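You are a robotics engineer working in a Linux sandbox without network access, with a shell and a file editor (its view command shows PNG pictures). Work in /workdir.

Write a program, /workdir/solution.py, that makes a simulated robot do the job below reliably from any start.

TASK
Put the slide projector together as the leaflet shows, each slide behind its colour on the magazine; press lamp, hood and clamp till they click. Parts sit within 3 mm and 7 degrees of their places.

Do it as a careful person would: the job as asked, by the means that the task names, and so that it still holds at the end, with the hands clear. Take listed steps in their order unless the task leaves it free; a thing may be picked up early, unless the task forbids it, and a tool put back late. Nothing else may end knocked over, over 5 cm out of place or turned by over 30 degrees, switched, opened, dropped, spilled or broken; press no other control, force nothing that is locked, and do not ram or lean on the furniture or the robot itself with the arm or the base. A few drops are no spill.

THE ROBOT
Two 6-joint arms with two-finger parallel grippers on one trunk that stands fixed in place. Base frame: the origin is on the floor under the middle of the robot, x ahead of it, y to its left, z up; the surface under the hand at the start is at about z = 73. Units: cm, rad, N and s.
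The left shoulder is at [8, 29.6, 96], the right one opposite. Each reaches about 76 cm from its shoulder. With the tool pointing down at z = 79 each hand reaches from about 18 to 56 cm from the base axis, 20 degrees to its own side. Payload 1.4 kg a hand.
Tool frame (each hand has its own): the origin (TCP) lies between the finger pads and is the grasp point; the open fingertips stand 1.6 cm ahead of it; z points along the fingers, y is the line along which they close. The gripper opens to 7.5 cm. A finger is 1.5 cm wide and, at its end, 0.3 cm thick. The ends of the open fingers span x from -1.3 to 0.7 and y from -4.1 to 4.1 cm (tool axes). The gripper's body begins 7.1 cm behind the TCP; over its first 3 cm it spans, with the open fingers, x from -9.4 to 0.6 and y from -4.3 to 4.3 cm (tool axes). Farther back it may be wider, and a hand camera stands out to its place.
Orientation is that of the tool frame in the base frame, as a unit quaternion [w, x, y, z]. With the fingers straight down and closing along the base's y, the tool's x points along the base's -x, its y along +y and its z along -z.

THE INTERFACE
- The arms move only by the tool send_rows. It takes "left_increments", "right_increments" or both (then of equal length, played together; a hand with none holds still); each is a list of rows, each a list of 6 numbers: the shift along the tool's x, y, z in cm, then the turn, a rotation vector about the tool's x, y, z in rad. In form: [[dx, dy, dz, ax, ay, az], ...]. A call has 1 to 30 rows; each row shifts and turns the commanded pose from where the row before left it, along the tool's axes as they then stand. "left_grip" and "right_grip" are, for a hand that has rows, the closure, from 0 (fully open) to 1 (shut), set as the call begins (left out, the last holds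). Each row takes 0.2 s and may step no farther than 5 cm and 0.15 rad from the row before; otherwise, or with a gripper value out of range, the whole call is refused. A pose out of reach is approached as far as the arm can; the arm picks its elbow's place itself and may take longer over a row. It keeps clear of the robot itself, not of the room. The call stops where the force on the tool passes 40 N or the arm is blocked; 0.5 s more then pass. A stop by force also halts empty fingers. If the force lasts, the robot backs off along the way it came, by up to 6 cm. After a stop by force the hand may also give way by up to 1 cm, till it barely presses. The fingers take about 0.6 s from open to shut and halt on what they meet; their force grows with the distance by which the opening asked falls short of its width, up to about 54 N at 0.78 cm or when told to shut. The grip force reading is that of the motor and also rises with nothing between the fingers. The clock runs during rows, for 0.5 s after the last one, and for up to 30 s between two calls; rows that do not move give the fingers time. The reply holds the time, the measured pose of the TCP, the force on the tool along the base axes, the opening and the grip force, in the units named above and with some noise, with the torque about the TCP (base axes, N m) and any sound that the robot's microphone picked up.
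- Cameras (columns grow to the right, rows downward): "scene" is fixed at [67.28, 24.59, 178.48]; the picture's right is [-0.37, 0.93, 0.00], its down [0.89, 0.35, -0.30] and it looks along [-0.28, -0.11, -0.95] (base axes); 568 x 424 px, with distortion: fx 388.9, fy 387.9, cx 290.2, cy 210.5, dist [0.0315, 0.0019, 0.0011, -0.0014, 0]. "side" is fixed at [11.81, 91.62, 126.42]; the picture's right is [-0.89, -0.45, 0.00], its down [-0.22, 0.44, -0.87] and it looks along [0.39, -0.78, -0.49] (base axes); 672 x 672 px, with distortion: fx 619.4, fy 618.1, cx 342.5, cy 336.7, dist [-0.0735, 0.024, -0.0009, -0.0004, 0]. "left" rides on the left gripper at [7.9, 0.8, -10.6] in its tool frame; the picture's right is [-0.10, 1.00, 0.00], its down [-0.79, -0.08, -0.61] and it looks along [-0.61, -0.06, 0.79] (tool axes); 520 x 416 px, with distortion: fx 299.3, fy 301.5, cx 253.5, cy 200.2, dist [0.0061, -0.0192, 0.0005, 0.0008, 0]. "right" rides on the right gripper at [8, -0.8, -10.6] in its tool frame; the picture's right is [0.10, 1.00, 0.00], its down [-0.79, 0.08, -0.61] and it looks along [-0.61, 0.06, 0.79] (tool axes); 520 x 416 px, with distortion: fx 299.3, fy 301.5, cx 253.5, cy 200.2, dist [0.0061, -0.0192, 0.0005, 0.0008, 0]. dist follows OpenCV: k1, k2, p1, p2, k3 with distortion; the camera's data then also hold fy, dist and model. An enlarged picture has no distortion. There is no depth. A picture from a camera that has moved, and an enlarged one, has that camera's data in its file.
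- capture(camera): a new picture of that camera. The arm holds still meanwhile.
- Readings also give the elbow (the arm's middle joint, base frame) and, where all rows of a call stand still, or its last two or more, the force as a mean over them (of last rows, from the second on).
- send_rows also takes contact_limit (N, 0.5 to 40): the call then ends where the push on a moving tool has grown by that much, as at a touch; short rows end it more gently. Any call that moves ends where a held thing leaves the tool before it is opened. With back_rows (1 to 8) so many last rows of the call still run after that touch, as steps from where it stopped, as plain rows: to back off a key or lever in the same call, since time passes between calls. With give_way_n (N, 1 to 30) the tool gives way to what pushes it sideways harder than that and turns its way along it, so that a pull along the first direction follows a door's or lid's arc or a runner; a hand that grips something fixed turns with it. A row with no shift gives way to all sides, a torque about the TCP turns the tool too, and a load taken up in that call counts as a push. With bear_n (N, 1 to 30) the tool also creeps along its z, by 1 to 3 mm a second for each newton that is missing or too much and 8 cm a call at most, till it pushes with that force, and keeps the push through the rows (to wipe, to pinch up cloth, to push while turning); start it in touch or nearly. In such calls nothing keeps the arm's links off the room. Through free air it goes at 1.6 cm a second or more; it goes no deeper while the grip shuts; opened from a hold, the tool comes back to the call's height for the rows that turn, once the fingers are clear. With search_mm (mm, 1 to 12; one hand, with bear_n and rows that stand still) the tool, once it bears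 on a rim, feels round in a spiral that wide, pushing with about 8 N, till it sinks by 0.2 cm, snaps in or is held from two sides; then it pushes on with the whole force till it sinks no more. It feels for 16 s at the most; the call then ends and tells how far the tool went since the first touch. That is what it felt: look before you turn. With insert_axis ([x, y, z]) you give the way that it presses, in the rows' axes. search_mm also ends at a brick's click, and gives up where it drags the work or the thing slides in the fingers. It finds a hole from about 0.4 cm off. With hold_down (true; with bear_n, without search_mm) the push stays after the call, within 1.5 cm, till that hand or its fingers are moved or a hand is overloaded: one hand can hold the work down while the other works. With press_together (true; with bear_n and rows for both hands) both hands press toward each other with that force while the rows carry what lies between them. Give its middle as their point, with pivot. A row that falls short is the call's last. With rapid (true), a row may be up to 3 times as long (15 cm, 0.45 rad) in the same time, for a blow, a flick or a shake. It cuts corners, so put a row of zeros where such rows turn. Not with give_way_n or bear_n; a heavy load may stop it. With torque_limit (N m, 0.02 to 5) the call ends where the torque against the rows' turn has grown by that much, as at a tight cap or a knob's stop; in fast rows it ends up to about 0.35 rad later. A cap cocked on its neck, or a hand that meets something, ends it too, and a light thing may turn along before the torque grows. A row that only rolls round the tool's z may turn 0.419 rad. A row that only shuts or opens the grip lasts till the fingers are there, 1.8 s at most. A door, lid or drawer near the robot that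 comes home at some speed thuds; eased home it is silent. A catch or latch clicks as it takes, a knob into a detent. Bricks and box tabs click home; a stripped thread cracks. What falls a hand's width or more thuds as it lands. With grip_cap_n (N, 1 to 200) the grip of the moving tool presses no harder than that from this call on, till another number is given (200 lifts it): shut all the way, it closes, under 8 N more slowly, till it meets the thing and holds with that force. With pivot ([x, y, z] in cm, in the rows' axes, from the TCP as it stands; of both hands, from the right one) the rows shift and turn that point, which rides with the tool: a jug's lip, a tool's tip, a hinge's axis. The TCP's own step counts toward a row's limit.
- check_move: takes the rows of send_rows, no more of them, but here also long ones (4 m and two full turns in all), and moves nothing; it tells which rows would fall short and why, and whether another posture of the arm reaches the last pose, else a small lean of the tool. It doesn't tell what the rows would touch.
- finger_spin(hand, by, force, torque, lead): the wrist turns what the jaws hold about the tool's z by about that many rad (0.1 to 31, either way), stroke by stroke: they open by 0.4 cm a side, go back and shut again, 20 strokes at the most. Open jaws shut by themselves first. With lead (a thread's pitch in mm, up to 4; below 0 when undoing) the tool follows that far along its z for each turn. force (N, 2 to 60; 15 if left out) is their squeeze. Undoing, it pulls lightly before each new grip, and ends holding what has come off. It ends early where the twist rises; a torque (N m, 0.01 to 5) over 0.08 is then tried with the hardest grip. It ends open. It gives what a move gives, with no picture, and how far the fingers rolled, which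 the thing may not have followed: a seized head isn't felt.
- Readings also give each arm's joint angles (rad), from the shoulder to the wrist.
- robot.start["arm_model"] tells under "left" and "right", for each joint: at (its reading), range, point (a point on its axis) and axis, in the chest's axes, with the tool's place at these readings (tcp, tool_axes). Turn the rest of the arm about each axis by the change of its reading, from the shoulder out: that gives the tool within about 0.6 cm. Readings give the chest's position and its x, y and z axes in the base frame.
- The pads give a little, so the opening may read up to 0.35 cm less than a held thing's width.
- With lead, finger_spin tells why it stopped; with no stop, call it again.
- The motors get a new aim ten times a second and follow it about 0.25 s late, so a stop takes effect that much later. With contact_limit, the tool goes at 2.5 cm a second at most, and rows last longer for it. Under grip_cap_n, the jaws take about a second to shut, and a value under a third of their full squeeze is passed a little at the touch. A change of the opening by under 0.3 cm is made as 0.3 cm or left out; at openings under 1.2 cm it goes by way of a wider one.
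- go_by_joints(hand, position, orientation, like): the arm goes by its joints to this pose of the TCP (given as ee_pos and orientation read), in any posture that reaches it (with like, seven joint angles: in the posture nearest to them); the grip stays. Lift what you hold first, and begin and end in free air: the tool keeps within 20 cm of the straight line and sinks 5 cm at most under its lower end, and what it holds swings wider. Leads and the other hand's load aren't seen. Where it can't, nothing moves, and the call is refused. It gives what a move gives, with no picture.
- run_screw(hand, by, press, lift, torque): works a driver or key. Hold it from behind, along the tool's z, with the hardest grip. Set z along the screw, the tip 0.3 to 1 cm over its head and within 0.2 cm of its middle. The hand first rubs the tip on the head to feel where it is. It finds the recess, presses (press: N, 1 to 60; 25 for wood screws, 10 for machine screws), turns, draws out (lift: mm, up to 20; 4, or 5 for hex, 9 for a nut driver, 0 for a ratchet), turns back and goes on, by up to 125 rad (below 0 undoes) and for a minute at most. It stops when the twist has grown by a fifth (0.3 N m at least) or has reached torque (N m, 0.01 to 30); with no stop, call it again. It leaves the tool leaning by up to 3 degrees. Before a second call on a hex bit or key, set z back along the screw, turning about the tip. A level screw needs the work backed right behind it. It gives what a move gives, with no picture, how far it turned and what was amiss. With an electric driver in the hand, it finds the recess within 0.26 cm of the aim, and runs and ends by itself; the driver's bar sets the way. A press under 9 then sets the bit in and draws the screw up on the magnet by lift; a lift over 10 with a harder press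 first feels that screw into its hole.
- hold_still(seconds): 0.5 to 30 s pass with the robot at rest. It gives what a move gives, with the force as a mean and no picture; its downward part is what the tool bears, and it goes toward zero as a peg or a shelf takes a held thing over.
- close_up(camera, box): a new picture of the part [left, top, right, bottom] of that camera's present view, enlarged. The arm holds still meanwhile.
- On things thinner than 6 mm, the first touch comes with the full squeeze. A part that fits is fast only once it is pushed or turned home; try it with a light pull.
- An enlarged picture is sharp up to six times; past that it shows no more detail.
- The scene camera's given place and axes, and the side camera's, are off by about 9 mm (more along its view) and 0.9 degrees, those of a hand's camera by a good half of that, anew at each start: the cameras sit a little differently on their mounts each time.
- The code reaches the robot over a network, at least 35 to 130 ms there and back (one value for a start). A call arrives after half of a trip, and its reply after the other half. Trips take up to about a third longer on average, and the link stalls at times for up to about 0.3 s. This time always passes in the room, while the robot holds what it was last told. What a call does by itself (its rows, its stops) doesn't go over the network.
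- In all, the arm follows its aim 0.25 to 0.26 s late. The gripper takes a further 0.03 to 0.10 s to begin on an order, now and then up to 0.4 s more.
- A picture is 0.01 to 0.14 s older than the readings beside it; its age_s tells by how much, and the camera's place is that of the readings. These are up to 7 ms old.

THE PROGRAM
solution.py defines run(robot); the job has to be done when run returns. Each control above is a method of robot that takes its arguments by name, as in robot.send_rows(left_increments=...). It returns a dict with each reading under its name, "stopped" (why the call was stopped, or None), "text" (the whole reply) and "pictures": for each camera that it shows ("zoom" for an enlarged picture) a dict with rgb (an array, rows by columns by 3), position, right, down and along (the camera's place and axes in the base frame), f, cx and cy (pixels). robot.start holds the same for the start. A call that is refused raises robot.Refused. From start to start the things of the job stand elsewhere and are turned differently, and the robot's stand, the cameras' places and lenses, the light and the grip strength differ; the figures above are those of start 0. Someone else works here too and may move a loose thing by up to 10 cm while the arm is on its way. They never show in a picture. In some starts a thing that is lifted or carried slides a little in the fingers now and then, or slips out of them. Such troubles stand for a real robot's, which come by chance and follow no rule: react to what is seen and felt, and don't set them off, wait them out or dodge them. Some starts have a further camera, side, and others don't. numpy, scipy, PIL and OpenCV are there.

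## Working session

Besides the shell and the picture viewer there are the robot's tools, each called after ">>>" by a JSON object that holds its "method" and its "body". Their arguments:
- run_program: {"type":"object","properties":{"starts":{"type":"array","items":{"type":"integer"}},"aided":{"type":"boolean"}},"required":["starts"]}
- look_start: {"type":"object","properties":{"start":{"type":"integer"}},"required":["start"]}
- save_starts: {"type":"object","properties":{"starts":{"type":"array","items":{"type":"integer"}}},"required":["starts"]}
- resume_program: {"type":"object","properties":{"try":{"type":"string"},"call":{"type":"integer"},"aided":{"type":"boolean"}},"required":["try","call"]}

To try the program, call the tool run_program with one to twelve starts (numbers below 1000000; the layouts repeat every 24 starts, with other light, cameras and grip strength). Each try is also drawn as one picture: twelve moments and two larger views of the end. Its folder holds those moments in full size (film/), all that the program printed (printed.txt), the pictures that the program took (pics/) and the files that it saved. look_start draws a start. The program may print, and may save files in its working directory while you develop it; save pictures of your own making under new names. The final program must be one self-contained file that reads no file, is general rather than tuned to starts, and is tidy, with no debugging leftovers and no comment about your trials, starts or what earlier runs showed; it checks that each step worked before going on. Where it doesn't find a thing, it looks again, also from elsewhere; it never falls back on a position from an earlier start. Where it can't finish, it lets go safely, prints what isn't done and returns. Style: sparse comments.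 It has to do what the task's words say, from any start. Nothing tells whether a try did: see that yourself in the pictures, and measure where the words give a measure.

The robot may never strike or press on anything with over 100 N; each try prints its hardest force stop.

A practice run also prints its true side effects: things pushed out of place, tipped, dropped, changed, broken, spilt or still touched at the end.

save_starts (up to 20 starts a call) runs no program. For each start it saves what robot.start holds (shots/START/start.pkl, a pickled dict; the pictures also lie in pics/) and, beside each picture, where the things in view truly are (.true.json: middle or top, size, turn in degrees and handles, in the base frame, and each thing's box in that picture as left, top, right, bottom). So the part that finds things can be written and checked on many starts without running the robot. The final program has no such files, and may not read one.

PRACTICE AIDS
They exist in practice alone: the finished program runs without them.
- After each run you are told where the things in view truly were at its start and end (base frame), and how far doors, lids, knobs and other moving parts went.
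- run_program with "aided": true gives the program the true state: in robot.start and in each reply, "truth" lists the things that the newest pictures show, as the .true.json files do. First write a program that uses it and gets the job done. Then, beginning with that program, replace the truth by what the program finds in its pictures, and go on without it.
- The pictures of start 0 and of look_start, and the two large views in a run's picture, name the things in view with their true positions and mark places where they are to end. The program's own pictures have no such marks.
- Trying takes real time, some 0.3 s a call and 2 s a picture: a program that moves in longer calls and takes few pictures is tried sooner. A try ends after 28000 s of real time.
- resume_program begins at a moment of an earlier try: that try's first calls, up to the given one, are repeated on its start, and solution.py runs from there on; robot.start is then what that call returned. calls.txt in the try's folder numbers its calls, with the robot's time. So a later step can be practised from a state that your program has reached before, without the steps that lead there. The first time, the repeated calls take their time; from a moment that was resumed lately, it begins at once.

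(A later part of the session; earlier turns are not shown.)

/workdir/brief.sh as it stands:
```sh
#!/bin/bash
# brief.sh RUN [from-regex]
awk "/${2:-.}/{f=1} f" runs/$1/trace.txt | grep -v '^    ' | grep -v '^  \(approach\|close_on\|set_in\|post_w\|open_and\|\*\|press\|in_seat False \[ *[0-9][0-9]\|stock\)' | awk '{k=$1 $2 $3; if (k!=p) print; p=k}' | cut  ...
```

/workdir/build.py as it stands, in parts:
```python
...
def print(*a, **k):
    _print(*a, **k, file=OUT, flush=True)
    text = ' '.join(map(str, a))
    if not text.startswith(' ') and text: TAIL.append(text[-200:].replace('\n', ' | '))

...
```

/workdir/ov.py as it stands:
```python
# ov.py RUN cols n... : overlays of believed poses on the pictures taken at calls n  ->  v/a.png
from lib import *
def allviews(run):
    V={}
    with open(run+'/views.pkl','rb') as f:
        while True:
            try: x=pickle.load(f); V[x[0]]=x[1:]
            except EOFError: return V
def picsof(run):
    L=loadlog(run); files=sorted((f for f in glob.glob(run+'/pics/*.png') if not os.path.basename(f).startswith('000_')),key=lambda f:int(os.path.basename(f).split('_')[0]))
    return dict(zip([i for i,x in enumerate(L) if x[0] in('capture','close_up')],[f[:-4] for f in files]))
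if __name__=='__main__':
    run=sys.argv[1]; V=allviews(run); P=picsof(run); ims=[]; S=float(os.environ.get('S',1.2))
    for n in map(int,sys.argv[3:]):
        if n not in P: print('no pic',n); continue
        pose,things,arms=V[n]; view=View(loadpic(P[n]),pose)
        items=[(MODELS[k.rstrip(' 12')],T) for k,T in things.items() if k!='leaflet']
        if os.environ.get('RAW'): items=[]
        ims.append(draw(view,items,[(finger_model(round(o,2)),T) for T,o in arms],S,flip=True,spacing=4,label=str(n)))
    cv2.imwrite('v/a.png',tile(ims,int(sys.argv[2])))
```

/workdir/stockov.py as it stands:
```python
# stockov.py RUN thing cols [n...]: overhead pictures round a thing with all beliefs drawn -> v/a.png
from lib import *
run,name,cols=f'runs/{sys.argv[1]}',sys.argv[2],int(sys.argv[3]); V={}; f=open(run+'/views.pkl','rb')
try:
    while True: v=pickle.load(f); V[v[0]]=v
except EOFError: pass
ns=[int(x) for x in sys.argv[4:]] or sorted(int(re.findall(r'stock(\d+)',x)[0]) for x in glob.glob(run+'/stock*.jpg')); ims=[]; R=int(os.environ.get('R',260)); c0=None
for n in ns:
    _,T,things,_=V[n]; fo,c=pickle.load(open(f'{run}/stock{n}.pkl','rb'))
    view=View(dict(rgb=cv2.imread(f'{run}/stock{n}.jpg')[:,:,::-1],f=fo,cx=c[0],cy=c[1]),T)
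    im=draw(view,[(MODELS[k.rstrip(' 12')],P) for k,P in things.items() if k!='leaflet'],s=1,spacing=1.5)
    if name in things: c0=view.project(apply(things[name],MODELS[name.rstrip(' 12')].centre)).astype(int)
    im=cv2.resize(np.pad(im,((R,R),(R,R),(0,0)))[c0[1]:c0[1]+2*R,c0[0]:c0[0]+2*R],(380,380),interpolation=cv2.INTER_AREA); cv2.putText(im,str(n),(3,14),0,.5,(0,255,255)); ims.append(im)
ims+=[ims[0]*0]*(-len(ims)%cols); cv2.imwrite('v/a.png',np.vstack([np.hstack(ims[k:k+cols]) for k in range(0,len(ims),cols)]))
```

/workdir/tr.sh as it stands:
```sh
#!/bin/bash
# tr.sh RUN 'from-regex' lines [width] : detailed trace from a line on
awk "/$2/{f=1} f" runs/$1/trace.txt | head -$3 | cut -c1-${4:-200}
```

>>> {"method": "run_program", "body": {"starts": [49,53,64,66,70,71]}}

```text
start 49: the program ran to its end; ended at 256 s after 109 calls; force stops 0; side effects: none; picture: runs/027_start49/film.png
truly, at the start (base frame, cm): slide projector middle [49.2, 12.1, 77.8], turned -98.0 degrees; lamp mirror middle [37.9, 47.2, 76.3], turned -89.0 degrees; condenser middle [46.8, 39.5, 76.3], turned 70.0 degrees; heat filter middle [38.2, 32.2, 76.3], turned -89.0 degrees; condenser middle [48.4, 54.8, 73.7], turned -66.0 degrees; projection lens middle [58.3, -3.9, 75.2], turned -157.0 degrees; slide magazine middle [49.0, -18.3, 75.1], turned -90.0 degrees; green slide middle [39.0, -18.0, 76.3], turned -90.0 degrees; red slide middle [39.0, -9.0, 76.3], turned -90.0 degrees; white slide middle [39.0, -27.0, 76.3], turned -90.0 degrees; blue slide middle [39.0, -21.0, 76.3], turned -90.0 degrees; yellow slide middle [39.0, -15.0, 76.3], turned -90.0 degrees; purple slide middle [39.0, -24.0, 76.3], turned -90.0 degrees; orange slide middle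 [39.0, -12.0, 76.3], turned -90.0 degrees; projector lamp middle [48.4, 29.7, 74.9], turned 92.0 degrees; lamp hood middle [59.4, 36.4, 78.1], turned -87.0 degrees
truly, at the end (base frame, cm): slide projector middle [44.1, 9.7, 77.8], turned -99.0 degrees; lamp mirror middle [37.9, 47.2, 76.3], turned -89.0 degrees; condenser middle [46.8, 39.5, 76.3], turned 70.0 degrees; heat filter middle [38.2, 32.2, 76.3], turned -89.0 degrees; condenser middle [48.4, 54.8, 73.7], turned -66.0 degrees; projection lens middle [58.3, -3.9, 75.2], turned -157.0 degrees; slide magazine middle [49.0, -18.3, 75.1], turned -90.0 degrees; green slide middle [39.0, -18.0, 76.3], turned -90.0 degrees; red slide middle [39.0, -9.0, 76.3], turned -90.0 degrees; white slide middle [39.0, -27.0, 76.3], turned -90.0 degrees; blue slide middle [39.0, -21.0, 76.3], turned -90.0 degrees; yellow slide middle [39.0, -15.0, 76.3], turned -90.0 degrees; purple slide middle [39.0, -24.0, 76.3], turned -90.0 degrees; orange slide middle [39.0, -12.0, 76.3], turned -90.0 degrees; projector lamp middle [48.4, 29.7, 74.9], turned 92.0 degrees; lamp hood middle [48.9, 14.8, 80.3], turned -99.0 degrees
shove hood F=0.0 [58.9 36.3 78.1] to [56.5 28.2 78.1] by -16
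found hood[57.5 28.  78.4] missing []
Not done: lens, clamp, magazine, red, orange, yellow, green, blue, purple, white
cpu 35 calls 109

start 53: the program ran to its end; ended at 300 s after 152 calls; force stops 0; side effects: none; picture: runs/027_start53/film.png
truly, at the start (base frame, cm): slide projector middle [59.3, 7.2, 77.8], turned -89.0 degrees; lamp mirror middle [49.0, 42.5, 76.3], turned -90.0 degrees; condenser middle [56.6, 34.1, 76.3], turned -4.0 degrees; heat filter middle [49.0, 27.5, 76.3], turned -90.0 degrees; condenser middle [49.2, 49.8, 73.7], turned -56.0 degrees; projection lens middle [67.8, -17.7, 76.3], turned -91.0 degrees; slide magazine middle [57.8, -21.8, 75.1], turned -91.0 degrees; green slide middle [47.8, -21.4, 76.3], turned -91.0 degrees; red slide middle [47.9, -12.4, 76.3], turned -91.0 degrees; white slide middle [47.7, -30.4, 76.3], turned -91.0 degrees; blue slide middle [47.8, -24.4, 76.3], turned -91.0 degrees; yellow slide middle [47.8, -18.4, 76.3], turned -91.0 degrees; purple slide middle [47.7, -27.4, 76.3], turned -91.0 degrees; orange slide middle [47.9, -15.4, 76.3], turned -91.0 degrees; projector lamp middle [56.0, 26.9, 74.9], turned 98.0 degrees; lamp hood middle [76.1, 38.3, 78.0], turned -128.0 degrees
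truly, at the end (base frame, cm): slide projector middle [49.5, 9.3, 77.8], turned -92.0 degrees; lamp mirror middle [49.0, 42.5, 76.3], turned -90.0 degrees; condenser middle [56.6, 34.1, 76.3], turned -4.0 degrees; heat filter middle [49.0, 27.5, 76.3], turned -90.0 degrees; condenser middle [49.2, 49.8, 73.7], turned -56.0 degrees; projection lens middle [67.8, -17.7, 76.3], turned -91.0 degrees; slide magazine middle [57.8, -21.8, 75.1], turned -91.0 degrees; green slide middle [47.8, -21.4, 76.3], turned -91.0 degrees; red slide middle [47.9, -12.4, 76.3], turned -91.0 degrees; white slide middle [47.7, -30.4, 76.3], turned -91.0 degrees; blue slide middle [47.8, -24.4, 76.3], turned -91.0 degrees; yellow slide middle [47.8, -18.4, 76.3], turned -91.0 degrees; purple slide middle [47.7, -27.4, 76.3], turned -91.0 degrees; orange slide middle [47.9, -15.4, 76.3], turned -91.0 degrees; projector lamp middle [56.0, 26.9, 74.9], turned 98.0 degrees; lamp hood middle [81.3, 32.0, 77.7], turned -152.0 degrees
shove hood F=0.0 [75.5 38.  78. ] to [76.5 31.8 78. ] by -42
found hood[80.7 31.7 77.7] missing []
the hood is not where it was
found hood[80.7 31.8 77.7] missing []
the hood is not where it was
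found hood[80.7 31.8 77.7] missing []
the hood is not where it was
found hood[80.7 31.8 77.7] missing []
failed
Not done: hood, lens, clamp, magazine, red, orange, yellow, green, blue, purple, white
cpu 97 calls 152

start 64: the program ran to its end; ended at 303 s after 138 calls; force stops 0; side effects: none; picture: runs/027_start64/film.png
truly, at the start (base frame, cm): slide projector middle [49.9, -0.3, 77.8], turned -92.0 degrees; lamp mirror middle [39.0, 37.5, 76.3], turned -90.0 degrees; condenser middle [50.3, 35.6, 76.3], turned 5.0 degrees; heat filter middle [39.0, 22.5, 76.3], turned -90.0 degrees; condenser middle [44.1, 44.6, 73.7], turned -161.0 degrees; projection lens middle [59.4, -25.1, 76.3], turned -93.0 degrees; slide magazine middle [49.2, -28.8, 75.1], turned -93.0 degrees; green slide middle [39.3, -27.9, 76.3], turned -93.0 degrees; red slide middle [39.8, -18.9, 76.3], turned -93.0 degrees; white slide middle [38.7, -36.9, 76.3], turned -93.0 degrees; blue slide middle [39.1, -30.9, 76.3], turned -93.0 degrees; yellow slide middle [39.4, -24.9, 76.3], turned -93.0 degrees; purple slide middle [38.9, -33.9, 76.3], turned -93.0 degrees; orange slide middle [39.6, -21.9, 76.3], turned -93.0 degrees; projector lamp middle [57.9, 15.3, 74.1], turned 127.0 degrees; lamp hood middle [65.5, 31.5, 78.0], turned -98.0 degrees
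truly, at the end (base frame, cm): slide projector middle [44.3, 0.0, 77.8], turned -92.0 degrees; lamp mirror middle [39.0, 37.5, 76.3], turned -90.0 degrees; condenser middle [50.3, 35.6, 76.3], turned 5.0 degrees; heat filter middle [39.0, 22.5, 76.3], turned -90.0 degrees; condenser middle [44.1, 44.6, 73.7], turned -161.0 degrees; projection lens middle [59.4, -25.1, 76.3], turned -93.0 degrees; slide magazine middle [49.2, -28.8, 75.1], turned -93.0 degrees; green slide middle [39.3, -27.9, 76.3], turned -93.0 degrees; red slide middle [39.8, -18.9, 76.3], turned -93.0 degrees; white slide middle [38.7, -36.9, 76.3], turned -93.0 degrees; blue slide middle [39.1, -30.9, 76.3], turned -93.0 degrees; yellow slide middle [39.4, -24.9, 76.3], turned -93.0 degrees; purple slide middle [38.9, -33.9, 76.3], turned -93.0 degrees; orange slide middle [39.6, -21.9, 76.3], turned -93.0 degrees; projector lamp middle [58.0, 15.3, 74.1], turned 126.0 degrees; lamp hood middle [48.5, 5.7, 80.3], turned -92.0 degrees
shove hood F=4.0 [65.5 31.6 78.1] to [57.  32.  78.1] by -15
found hood[60.8 31.3 78.3] missing []
Not done: lens, clamp, magazine, red, orange, yellow, green, blue, purple, white
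cpu 31 calls 138

start 66: the program ran to its end; ended at 309 s after 143 calls; force stops 0; side effects: none; picture: runs/027_start66/film.png
truly, at the start (base frame, cm): slide projector middle [54.3, 16.0, 77.8], turned -92.0 degrees; lamp mirror middle [45.3, 51.1, 76.3], turned -87.0 degrees; condenser middle [59.8, 40.7, 76.3], turned 156.0 degrees; heat filter middle [46.0, 36.1, 76.3], turned -87.0 degrees; condenser middle [55.2, 58.7, 73.7], turned -128.0 degrees; projection lens middle [67.2, -3.8, 76.0], turned 114.0 degrees; slide magazine middle [52.6, -11.9, 75.1], turned -96.0 degrees; green slide middle [42.7, -10.6, 76.3], turned -96.0 degrees; red slide middle [43.6, -1.7, 76.3], turned -96.0 degrees; white slide middle [41.8, -19.6, 76.3], turned -96.0 degrees; blue slide middle [42.4, -13.6, 76.3], turned -96.0 degrees; yellow slide middle [43.0, -7.6, 76.3], turned -96.0 degrees; purple slide middle [42.1, -16.6, 76.3], turned -96.0 degrees; orange slide middle [43.3, -4.6, 76.3], turned -96.0 degrees; projector lamp middle [52.1, 35.1, 74.9], turned -16.0 degrees; lamp hood middle [70.4, 46.1, 78.1], turned 103.0 degrees
truly, at the end (base frame, cm): slide projector middle [44.4, 14.5, 77.8], turned -98.0 degrees; lamp mirror middle [45.3, 51.1, 76.3], turned -87.0 degrees; condenser middle [59.8, 40.7, 76.3], turned 156.0 degrees; heat filter middle [46.0, 36.2, 76.3], turned -87.0 degrees; condenser middle [55.2, 58.7, 73.7], turned -128.0 degrees; projection lens middle [72.4, -1.0, 75.2], turned 98.0 degrees; slide magazine middle [52.6, -11.9, 75.1], turned -96.0 degrees; green slide middle [42.7, -10.6, 76.3], turned -96.0 degrees; red slide middle [43.5, -1.7, 76.3], turned -96.0 degrees; white slide middle [41.8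, -19.6, 76.3], turned -96.0 degrees; blue slide middle [42.4, -13.6, 76.3], turned -96.0 degrees; yellow slide middle [43.0, -7.7, 76.3], turned -96.0 degrees; purple slide middle [42.1, -16.6, 76.3], turned -96.0 degrees; orange slide middle [43.3, -4.7, 76.3], turned -96.0 degrees; projector lamp middle [52.1, 35.1, 74.9], turned -16.0 degrees; lamp hood middle [76.2, 47.2, 77.8], turned 46.0 degrees
the fingers did not close on the hood
found lens[71.9 -1.9 75.2] missing []
shove hood F=0.0 [69.6 47.4 78. ] to [74.7 43.7 78. ] by -42
found hood[76.3 46.2 77.5] missing []
the hood is not where it was
found hood[76.3 46.2 77.5] missing []
the hood is not where it was
found hood[76.3 46.2 77.5] missing []
failed
Not done: hood, lens, clamp, magazine, red, orange, yellow, green, blue, purple, white
cpu 65 calls 143

start 70: the program ran to its end; ended at 326 s after 161 calls; force stops 0; side effects: none; picture: runs/027_start70/film.png
truly, at the start (base frame, cm): slide projector middle [62.5, 2.4, 77.8], turned -97.0 degrees; lamp mirror middle [49.0, 37.5, 76.3], turned -90.0 degrees; condenser middle [48.6, 43.6, 73.7], turned 6.0 degrees; heat filter middle [49.0, 22.5, 76.3], turned -90.0 degrees; condenser middle [61.1, 43.8, 73.8], turned 90.0 degrees; projection lens middle [77.8, -7.6, 75.2], turned 159.0 degrees; slide magazine middle [59.0, -28.3, 75.1], turned -90.0 degrees; green slide middle [49.0, -28.0, 76.3], turned -90.0 degrees; red slide middle [49.0, -19.0, 76.3], turned -90.0 degrees; white slide middle [49.0, -37.0, 76.3], turned -90.0 degrees; blue slide middle [49.0, -31.0, 76.3], turned -90.0 degrees; yellow slide middle [49.0, -25.0, 76.3], turned -90.0 degrees; purple slide middle [49.0, -34.0, 76.3], turned -90.0 degrees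; orange slide middle [49.0, -22.0, 76.3], turned -90.0 degrees; projector lamp middle [51.6, 25.5, 74.9], turned 91.0 degrees; lamp hood middle [74.2, 30.6, 78.1], turned 42.0 degrees
truly, at the end (base frame, cm): slide projector middle [52.6, 2.4, 77.8], turned -104.0 degrees; lamp mirror middle [49.0, 37.5, 76.3], turned -90.0 degrees; condenser middle [48.6, 43.6, 73.7], turned 6.0 degrees; heat filter middle [49.0, 22.5, 76.3], turned -90.0 degrees; condenser middle [61.1, 43.8, 73.8], turned 90.0 degrees; projection lens middle [77.8, -7.6, 75.2], turned 159.0 degrees; slide magazine middle [59.0, -28.3, 75.1], turned -90.0 degrees; green slide middle [49.0, -28.0, 76.3], turned -90.0 degrees; red slide middle [49.0, -19.0, 76.3], turned -90.0 degrees; white slide middle [49.0, -37.0, 76.3], turned -90.0 degrees; blue slide middle [49.0, -31.0, 76.3], turned -90.0 degrees; yellow slide middle [49.0, -25.0, 76.3], turned -90.0 degrees; purple slide middle [49.0, -34.0, 76.3], turned -90.0 degrees; orange slide middle [49.0, -22.0, 76.3], turned -90.0 degrees; projector lamp middle [51.6, 25.5, 74.9], turned 91.0 degrees; lamp hood middle [74.2, 30.6, 78.1], turned 42.0 degrees
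the lens is not where it was
found lens[78.1 -8.  75. ] missing []
the lens is not where it was
found lens[78.5 -8.  76.7] missing []
the lens is not where it was
found lens[78.1 -8.  75.1] missing []
the lens is not where it was
found lens[78.1 -8.  75. ] missing []
the lens is nowhere to be seen
Not done: hood, lens, clamp, magazine, red, orange, yellow, green, blue, purple, white
cpu 70 calls 161

start 71: the program ran to its end; ended at 344 s after 157 calls; force stops 0; side effects: none; picture: runs/027_start71/film.png
truly, at the start (base frame, cm): slide projector middle [55.0, 11.3, 77.8], turned -172.0 degrees; lamp mirror middle [44.7, 46.3, 76.3], turned -93.0 degrees; condenser middle [58.2, 37.1, 76.3], turned -164.0 degrees; heat filter middle [44.0, 31.3, 76.3], turned -93.0 degrees; condenser middle [54.0, 48.8, 76.3], turned 52.0 degrees; projection lens middle [64.2, -12.6, 76.3], turned -92.0 degrees; slide magazine middle [54.1, -16.4, 75.1], turned -92.0 degrees; green slide middle [44.1, -15.7, 76.3], turned -92.0 degrees; red slide middle [44.5, -6.7, 76.3], turned -92.0 degrees; white slide middle [43.8, -24.7, 76.3], turned -92.0 degrees; blue slide middle [44.0, -18.7, 76.3], turned -92.0 degrees; yellow slide middle [44.2, -12.7, 76.3], turned -92.0 degrees; purple slide middle [43.9, -21.7, 76.3], turned -92.0 degrees; orange slide middle [44.4, -9.7, 76.3], turned -92.0 degrees; projector lamp middle [54.1, 33.3, 76.8], turned -93.0 degrees; lamp hood middle [66.4, 38.0, 78.1], turned 93.0 degrees
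truly, at the end (base frame, cm): slide projector middle [50.2, 14.4, 77.8], turned -171.0 degrees; lamp mirror middle [44.7, 46.3, 76.3], turned -93.0 degrees; condenser middle [58.2, 37.1, 76.3], turned -164.0 degrees; heat filter middle [44.0, 31.3, 76.3], turned -93.0 degrees; condenser middle [54.0, 48.8, 76.3], turned 52.0 degrees; projection lens middle [64.2, -12.6, 76.3], turned -92.0 degrees; slide magazine middle [54.1, -16.4, 75.1], turned -92.0 degrees; green slide middle [44.1, -15.7, 76.3], turned -92.0 degrees; red slide middle [44.5, -6.7, 76.3], turned -92.0 degrees; white slide middle [43.8, -24.7, 76.3], turned -92.0 degrees; blue slide middle [44.0, -18.7, 76.3], turned -92.0 degrees; yellow slide middle [44.2, -12.7, 76.3], turned -92.0 degrees; purple slide middle [43.9, -21.7, 76.3], turned -92.0 degrees; orange slide middle [44.4, -9.7, 76.3], turned -92.0 degrees; projector lamp middle [54.1, 33.3, 76.8], turned -93.0 degrees; lamp hood middle [56.5, 11.3, 80.3], turned -172.0 degrees
shove hood F=0.0 [66.  38.6 78.1] to [70.9 34.5 78.1] by -42
found hood[73.6 37.3 77.6] missing []
Not done: lens, clamp, magazine, red, orange, yellow, green, blue, purple, white
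cpu 35 calls 157
```

```bash
cd /workdir && export OMP_NUM_THREADS=1 OPENBLAS_NUM_THREADS=1; ./brief.sh 027_start66 | head -30; ./brief.sh 027_start70 | head -24; ./tr.sh 027_start70 'plan stroke|plan_pick' 22 150; R=330 python stockov.py 027_start66 lens 3; cp v/a.png v/b.png; R=330 python stockov.py 027_start70 lens 3; python -c "
import cv2,numpy as np
cv2.imwrite('v/a.png',np.hstack([cv2.imread('v/b.png')[:380,:760],cv2.imread('v/a.png')[:380,:760]]))"
```

```text
 found missing []
  plan_haul L g=74 w=0.80 cost=0.31 skew=0 tilts 23>23 via [43.88 13.34 73.  ] up [-0.  0.  1.] 0.1s
  plan_pick L g=9 w=2.90 cost=10.30 skew=-48 tilts 52>53 via [61.  48.  73.8] up [0. 0. 1.] 2.9s
the fingers did not close on the hood
found lens[71.9 -1.9 75.2] missing []
  plan_haul L g=23 w=0.80 cost=0.22 skew=0 tilts 8>8 via [42.27 14.86 73.01] up [0. 0. 1.] 0.0s
  plan_pick L g=9 w=2.90 cost=10.31 skew=-48 tilts 53>53 via [61.  48.  73.8] up [0. 0. 1.] 2.4s
  plan_pick L g=630 w=2.90 cost=11.65 skew=-48 tilts 68>68 via [61.  48.  73.8] up [0. 0. 1.] 2.4s
  plan stroke L [10.84 -1.92  0.  ] F=0.0 tilt 70 cost=4.91 2.4s
shove hood F=0.0 [69.6 47.4 78. ] to [74.7 43.7 78. ] by -42
found hood[76.3 46.2 77.5] missing []
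  plan_pick L g=7 w=2.90 cost=7.55 skew=0 tilts 64>68 via [61.  48.  73.8] up [0. 0. 1.] 0.2s
the hood is not where it was
found hood[76.3 46.2 77.5] missing []
  plan_pick L g=7 w=2.90 cost=7.54 skew=0 tilts 64>68 via [61.  48.  73.8] up [0. 0. 1.] 0.2s
the hood is not where it was
found hood[76.3 46.2 77.5] missing []
  plan_pick L g=7 w=2.90 cost=7.53 skew=0 tilts 64>68 via [61.  48.  73.8] up [0. 0. 1.] 0.2s
the hood is not where it was
found hood[76.3 46.2 77.5] missing []
  plan_pick L g=7 w=2.90 cost=7.54 skew=0 tilts 64>68 via [61.  48.  73.8] up [0. 0. 1.] 0.2s
the hood is not where it was
found hood[76.3 46.2 77.5] missing []
  plan_pick L g=7 w=2.90 cost=7.53 skew=0 tilts 64>68 via [61.  48.  73.8] up [0. 0. 1.] 0.2s
the hood is not where it was
found hood[76.3 46.2 77.5] missing []
  plan_pick L g=7 w=2.90 cost=7.53 skew=0 tilts 64>68 via [61.  48.  73.8] up [0. 0. 1.] 0.2s
the hood is not where it was
failed
  finish (call 142)
 found missing []
  plan_haul L g=35 w=0.80 cost=1.22 skew=0 tilts 52>52 via [52.76 -2.24 72.99] up [ 0. -0.  1.] 0.0s
  plan_pick L g=0 w=3.82 cost=inf skew=0 tilts 0>0  0.8s
  plan stroke R [-4.5  -7.79  0.  ] F=3.5 tilt 60 cost=8.58 0.8s
  plan_haul R g=29 w=0.80 cost=0.51 skew=0 tilts 30>30 via [52.29  2.89 72.99] up [ 0. -0.  1.] 0.0s
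  plan_pick L g=0 w=3.82 cost=inf skew=0 tilts 0>0  0.7s
the lens is not where it was
found lens[78.1 -8.  75. ] missing []
  plan stroke R [-1.39 -7.88  0.  ] F=3.5 tilt 60 cost=10.01 0.7s
the lens is not where it was
found lens[78.5 -8.  76.7] missing []
  plan stroke R [-1.39 -7.88  0.  ] F=3.5 tilt 65 cost=9.31 1.0s
the lens is not where it was
found lens[78.1 -8.  75.1] missing []
  plan_pick L g=0 w=3.82 cost=inf skew=0 tilts 0>0  0.7s
the lens is not where it was
found lens[78.1 -8.  75. ] missing []
  plan stroke R [-1.39 -7.88  0.  ] F=3.5 tilt 60 cost=10.00 0.7s
the lens is not where it was
found lens[55.6  5.8 79.8] missing []
  plan_pick L g=97 w=3.82 cost=6.12 skew=0 tilts 47>52 via [63.   28.   76.01] up [0. 0. 1.] 0.9s
the lens is not where it was
found lens[78.5 -8.1 76.6] missing []
  plan_pick L g=0 w=3.82 cost=inf skew=0 tilts 0>0  0.6s
  plan_pick L g=0 w=3.82 cost=inf skew=0 tilts 0>0  0.8s
  plan_pick L g=0 w=3.82 cost=inf skew=0 tilts 0>0  0.7s
  plan_pick L g=0 w=3.82 cost=inf skew=0 tilts 0>0  0.8s
  plan_pick L g=0 w=3.82 cost=inf skew=0 tilts 0>0  0.7s
  plan_pick L g=0 w=3.82 cost=inf skew=0 tilts 0>0  0.7s
  plan stroke R [-4.5  -7.79  0.  ] F=3.5 tilt 60 cost=8.58 0.8s
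  plan_haul R g=29 w=0.80 cost=0.51 skew=0 tilts 30>30 via [52.29  2.89 72.99] up [ 0. -0.  1.] 0.0s
  approach (call 43)
  plan_haul R g=29 w=0.80 cost=0.51 skew=0 tilts 30>30 via [52.29  2.89 72.99] up [ 0. -0.  1.] 0.0s
    #44 t=99.5 l n=23 [14.05, 60.56, 100.85] F[0.3, 0.1, -0.1] op=7.49/0.1 
    #45 t=105.5 r n=27 [54.33, -2.94, 87.69] F[-0.8, -1.5, 0.5] op=3.99/0.1 
    #46 t=109.0 r n=14 [51.65, -4.68, 85.34] F[0.5, 0.7, 0.2] op=7.49/0.1 
    @47 r   optics tr 0.69/177/c0 d=0.22,0.2;   hood 0.68/115/c0 d=0.07,0.1;   condenser 0.75/43/c1 d=0.10,1.1;  *projector 0.60/900/c1 d=0.08,0.1
  plan_haul R g=29 w=0.80 cost=0.02 skew=0 tilts 30>30 via [52.27  2.93 73.  ] up [ 0. -0.  1.] 0.0s
  close_on (call 47)
    #48 t=112.8 r n=14 [54.33, -2.76, 87.61] F[-2.9, -2.7, 0.5] op=3.99/0.1 
    #49 t=116.6 r n=16 [54.8, -2.81, 85.33] F[-0.4, -0.1, -0.9] op=1.72/0.0 
    @50 r   slide tra 0.64/133/c0 d=0.05,0.1;   optics tr 0.65/127/c0 d=0.16,0.2;  *projector 0.58/900/c0 d=0.06,0.1
    #51 t=121.7 r n=20 [55.64, -3.0, 82.74] F[-1.2, 0.2, 0.5] op=1.72/0.1 
    #52 t=123.1 r n=2 [55.66, -3.04, 82.74] F[-0.3, 0.2, 0.5] op=0.79/45.3 
    #53 t=127.3 r n=18 [53.46, -0.61, 82.62] F[3.9, -12.8, 0.9] op=0.82/46.4 
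    #54 t=128.9 r n=5 [52.26, 1.07, 82.63] F[3.8, -10.1, -0.1] op=0.79/48.7 
```

View /workdir/v/a.png

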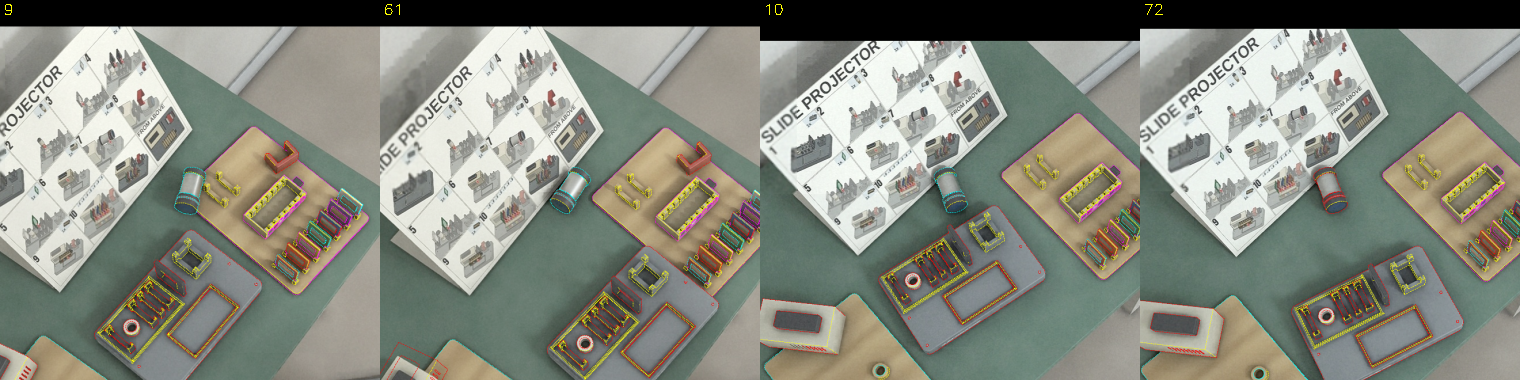

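```bash
cd /workdir && export OMP_NUM_THREADS=1 OPENBLAS_NUM_THREADS=1 && grep -E '\*lens' runs/027_start70/trace.txt | cut -c1-220 | head -8; grep -E '\*hood' runs/027_start66/trace.txt | cut -c1-220 | head -12;  grep -E '\*hood' runs/027_start53/trace.txt | cut -c1-220 | head -6; cat zoomov.py | head -30
```

```text
    @63 r   projector 0.58/279/c1 d=0.02,0.1;  *lens!! 0.00/0/c0 d=0.00,0.0
    @112 l   projector 0.46/848/c2 d=0.33,0.2;  *lens!! 0.23/78/c8 d=0.00,0.0
    @114 l   projector 0.51/826/c0 d=0.12,0.2;  *lens!! 0.13/308/c1 d=0.00,0.0
    @46 l   optics tr 0.81/65/c0 d=0.24,0.2;  *hood 0.82/702/c0 d=0.24,0.3
    @48 l   optics tr 0.82/74/c0 d=0.06,0.1;   condenser 0.81/44/c1 d=0.13,0.2;  *hood 0.83/819/c0 d=0.05,0.1
    @83 l   optics tr 0.75/151/c0 d=0.10,0.2;   condenser 0.72/123/c1 d=0.05,0.1;  *hood 0.78/607/c9 d=2.34,4.9
    @46 l   optics tr 0.78/90/c1 d=0.45,0.4;  *hood 0.80/729/c1 d=0.20,0.2
    @144 l   optics tr 0.89/124/c0 d=0.00,0.0;  *hood 0.66/131/c3 d=1.60,2.7
# zoomov.py RUN thing cols n... : enlarged crops around a thing with its believed outline
from ov import *
run,name=sys.argv[1:3]; V=allviews(run); P=picsof(run); ims=[]; W=int(os.environ.get('W',420))
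for n in map(int,sys.argv[4:]):
    pose,things,arms=V[n]; p=loadpic(P[n]); view=View(p,pose); M=MODELS[name.rstrip(' 12')]
    c=apply(things[name],M.centre); r=float(os.environ.get('R',1.15))*M.radius*view.f/view.depth(c); uv=view.project(c); k=W/2/r
    rgb=cv2.warpAffine(p['rgb'],np.array([[k,0,W/2-k*uv[0]],[0,k,W/2-k*uv[1]]]),(W,W),flags=cv2.INTER_CUBIC)
    v=View(dict(rgb=rgb,f=view.f*k,cx=W/2+k*(view.c[0]-uv[0]),cy=W/2+k*(view.c[1]-uv[1])),pose)
    items=[(M,things[name])]+[(MODELS[q.rstrip(' 12')],T) for q,T in things.items() if q not in('leaflet',name)]
    ims.append(draw(v,[] if os.environ.get('RAW') else items,[(finger_model(round(o,2)),T) for T,o in arms],1,flip=True,spacing=5,label=str(n)))
cv2.imwrite('v/a.png',tile(ims,int(sys.argv[3])))
```

```bash
cd /workdir && ls runs/027_start66/film | head -30; grep -n 'lens' runs/027_start66/trace.txt | cut -c1-200 | head; grep -n 'lens' runs/023_start66/trace.txt | cut -c1-200 | head -5
```

```text
00_0s.png
01_19s.png
02_53s.png
03_72s.png
04_100s.png
05_124s.png
06_151s.png
07_187s.png
08_232s.png
09_247s.png
10_278s.png
11_309s.png
8:    @14 l   projector 0.56/900/c0 d=0.24,0.3;   slide tra 0.72/239/c1 d=0.10,0.2;   magazine 0.63/160/c1 d=0.16,0.4;   lens 0.72/70/c0 d=0.07,0.5;
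17:    @24 r   slide tra 0.64/661/c1 d=0.49,0.6;   magazine 0.65/640/c0 d=0.02,0.3;   projector 0.56/184/c1 d=0.02,0.1;   lens 0.75/50/c0 d=0.01,0.2;
30:    @31 l   optics tr 0.67/143/c0 d=0.08,0.2;   slide tra 0.63/71/c0 d=0.13,0.1;   lens 0.65/103/c2 d=0.15,0.4;  *projector 0.54/900/c0 d=0.04,0.1
65:found lens[71.9 -1.9 75.2] missing []
180:Not done: hood, lens, clamp, magazine, red, orange, yellow, green, blue, purple, white
8:    @14 l   projector 0.55/900/c1 d=0.66,0.4;   slide tra 0.69/148/c0 d=0.03,0.1;   magazine 0.57/232/c1 d=0.11,0.5;   lens 0.70/71/c0 d=0.06,1.1;
17:    @24 r   slide tra 0.64/659/c1 d=0.44,0.5;   magazine 0.66/643/c1 d=0.04,0.3;   projector 0.57/181/c5 d=0.19,0.4;   lens 0.76/50/c0 d=0.09,0.1;
31:    @31 l   optics tr 0.68/149/c0 d=0.06,0.1;   slide tra 0.64/85/c0 d=0.13,0.1;   lens 0.67/106/c3 d=0.17,1.3;  *projector 0.56/900/c0 d=0.04,0.0
204:    @157 l   projector 0.51/896/c1 d=0.20,0.2;   lens!! 0.15/92/c1 d=0.00,0.0;  *condenser 0.80/100/c0 d=0.01,0.1
208:    @161 l   projector 0.55/826/c0 d=0.10,0.1;   lens!! 0.10/99/c1 d=0.00,0.0;  *condenser 0.64/96/c0 d=0.00,0.1
```

```bash
cd /workdir && sed -n 26,44p runs/027_start66/trace.txt | cut -c1-160; python -c "
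import cv2,numpy as np
ims=[cv2.imread(f'runs/027_start66/film/{f}.png') for f in ('02_53s','03_72s','04_100s')]; print(ims[0].shape)
cv2.imwrite('v/a.png',np.hstack(ims))"
```

```text
  plan_haul L g=74 w=0.80 cost=-0.18 skew=0 tilts 23>23 via [43.98 13.26 73.  ] up [-0.  0.  1.] 0.0s
  close_on (call 28)
    #29 t=63.5 l n=11 [55.58, 13.43, 87.07] F[-5.1, 1.4, -0.9] op=4.0/0.2 
    #30 t=67.3 l n=16 [56.14, 13.74, 84.68] F[-0.5, -0.3, 0.2] op=1.7/0.1 
    @31 l   optics tr 0.67/143/c0 d=0.08,0.2;   slide tra 0.63/71/c0 d=0.13,0.1;   lens 0.65/103/c2 d=0.15,0.4;  *projector 0.54/900/c0 d=0.04,0.1
    #32 t=72.2 l n=20 [56.58, 13.44, 82.09] F[0.0, 0.8, -0.7] op=1.7/0.0 
    #33 t=73.3 l n=2 [56.58, 13.54, 82.1] F[0.7, -1.3, 1.3] op=0.79/49.9 
    #34 t=78.5 l n=23 [49.76, 11.5, 81.73] F[14.8, -0.6, -0.7] op=0.77/50.4 
    #35 t=80.0 l n=4 [48.07, 10.96, 81.72] F[12.1, 2.6, 0.4] op=0.81/50.4 
    #36 t=81.1 l n=3 [47.56, 10.77, 81.72] F[14.2, 5.4, 3.7] op=0.79/49.8 
  open_and_leave (call 36)
    #37 t=83.5 l n=9 [48.09, 10.97, 81.82] F[1.6, -1.2, -0.3] op=0.79/50.4 
    #38 t=84.6 l n=2 [48.0, 10.93, 81.81] F[1.2, -0.4, 0.7] op=1.5/0.0 
    #39 t=88.2 l n=15 [47.7, 11.0, 83.61] F[-0.2, -0.2, 0.0] op=1.5/0.1 
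    #40 t=89.5 l n=4 [46.86, 11.28, 86.32] F[0.7, -1.0, 0.0] op=1.5/0.1 
    #41 t=94.0 l n=19 [45.44, 14.85, 86.68] F[3.1, 0.0, 1.1] op=7.47/0.1 
    @42 l   slide tra 0.70/56/c0 d=0.28,0.3;  *projector 0.44/900/c4 d=1.61,2.6
    #43 t=99.8 l n=24 [42.42, 9.84, 84.7] F[-0.2, -0.3, 0.6] op=7.47/0.0 
    @44 l   optics tr 0.66/192/c1 d=0.36,0.2;  *projector 0.58/900/c0 d=0.05,0.1
(400, 640, 3)
```

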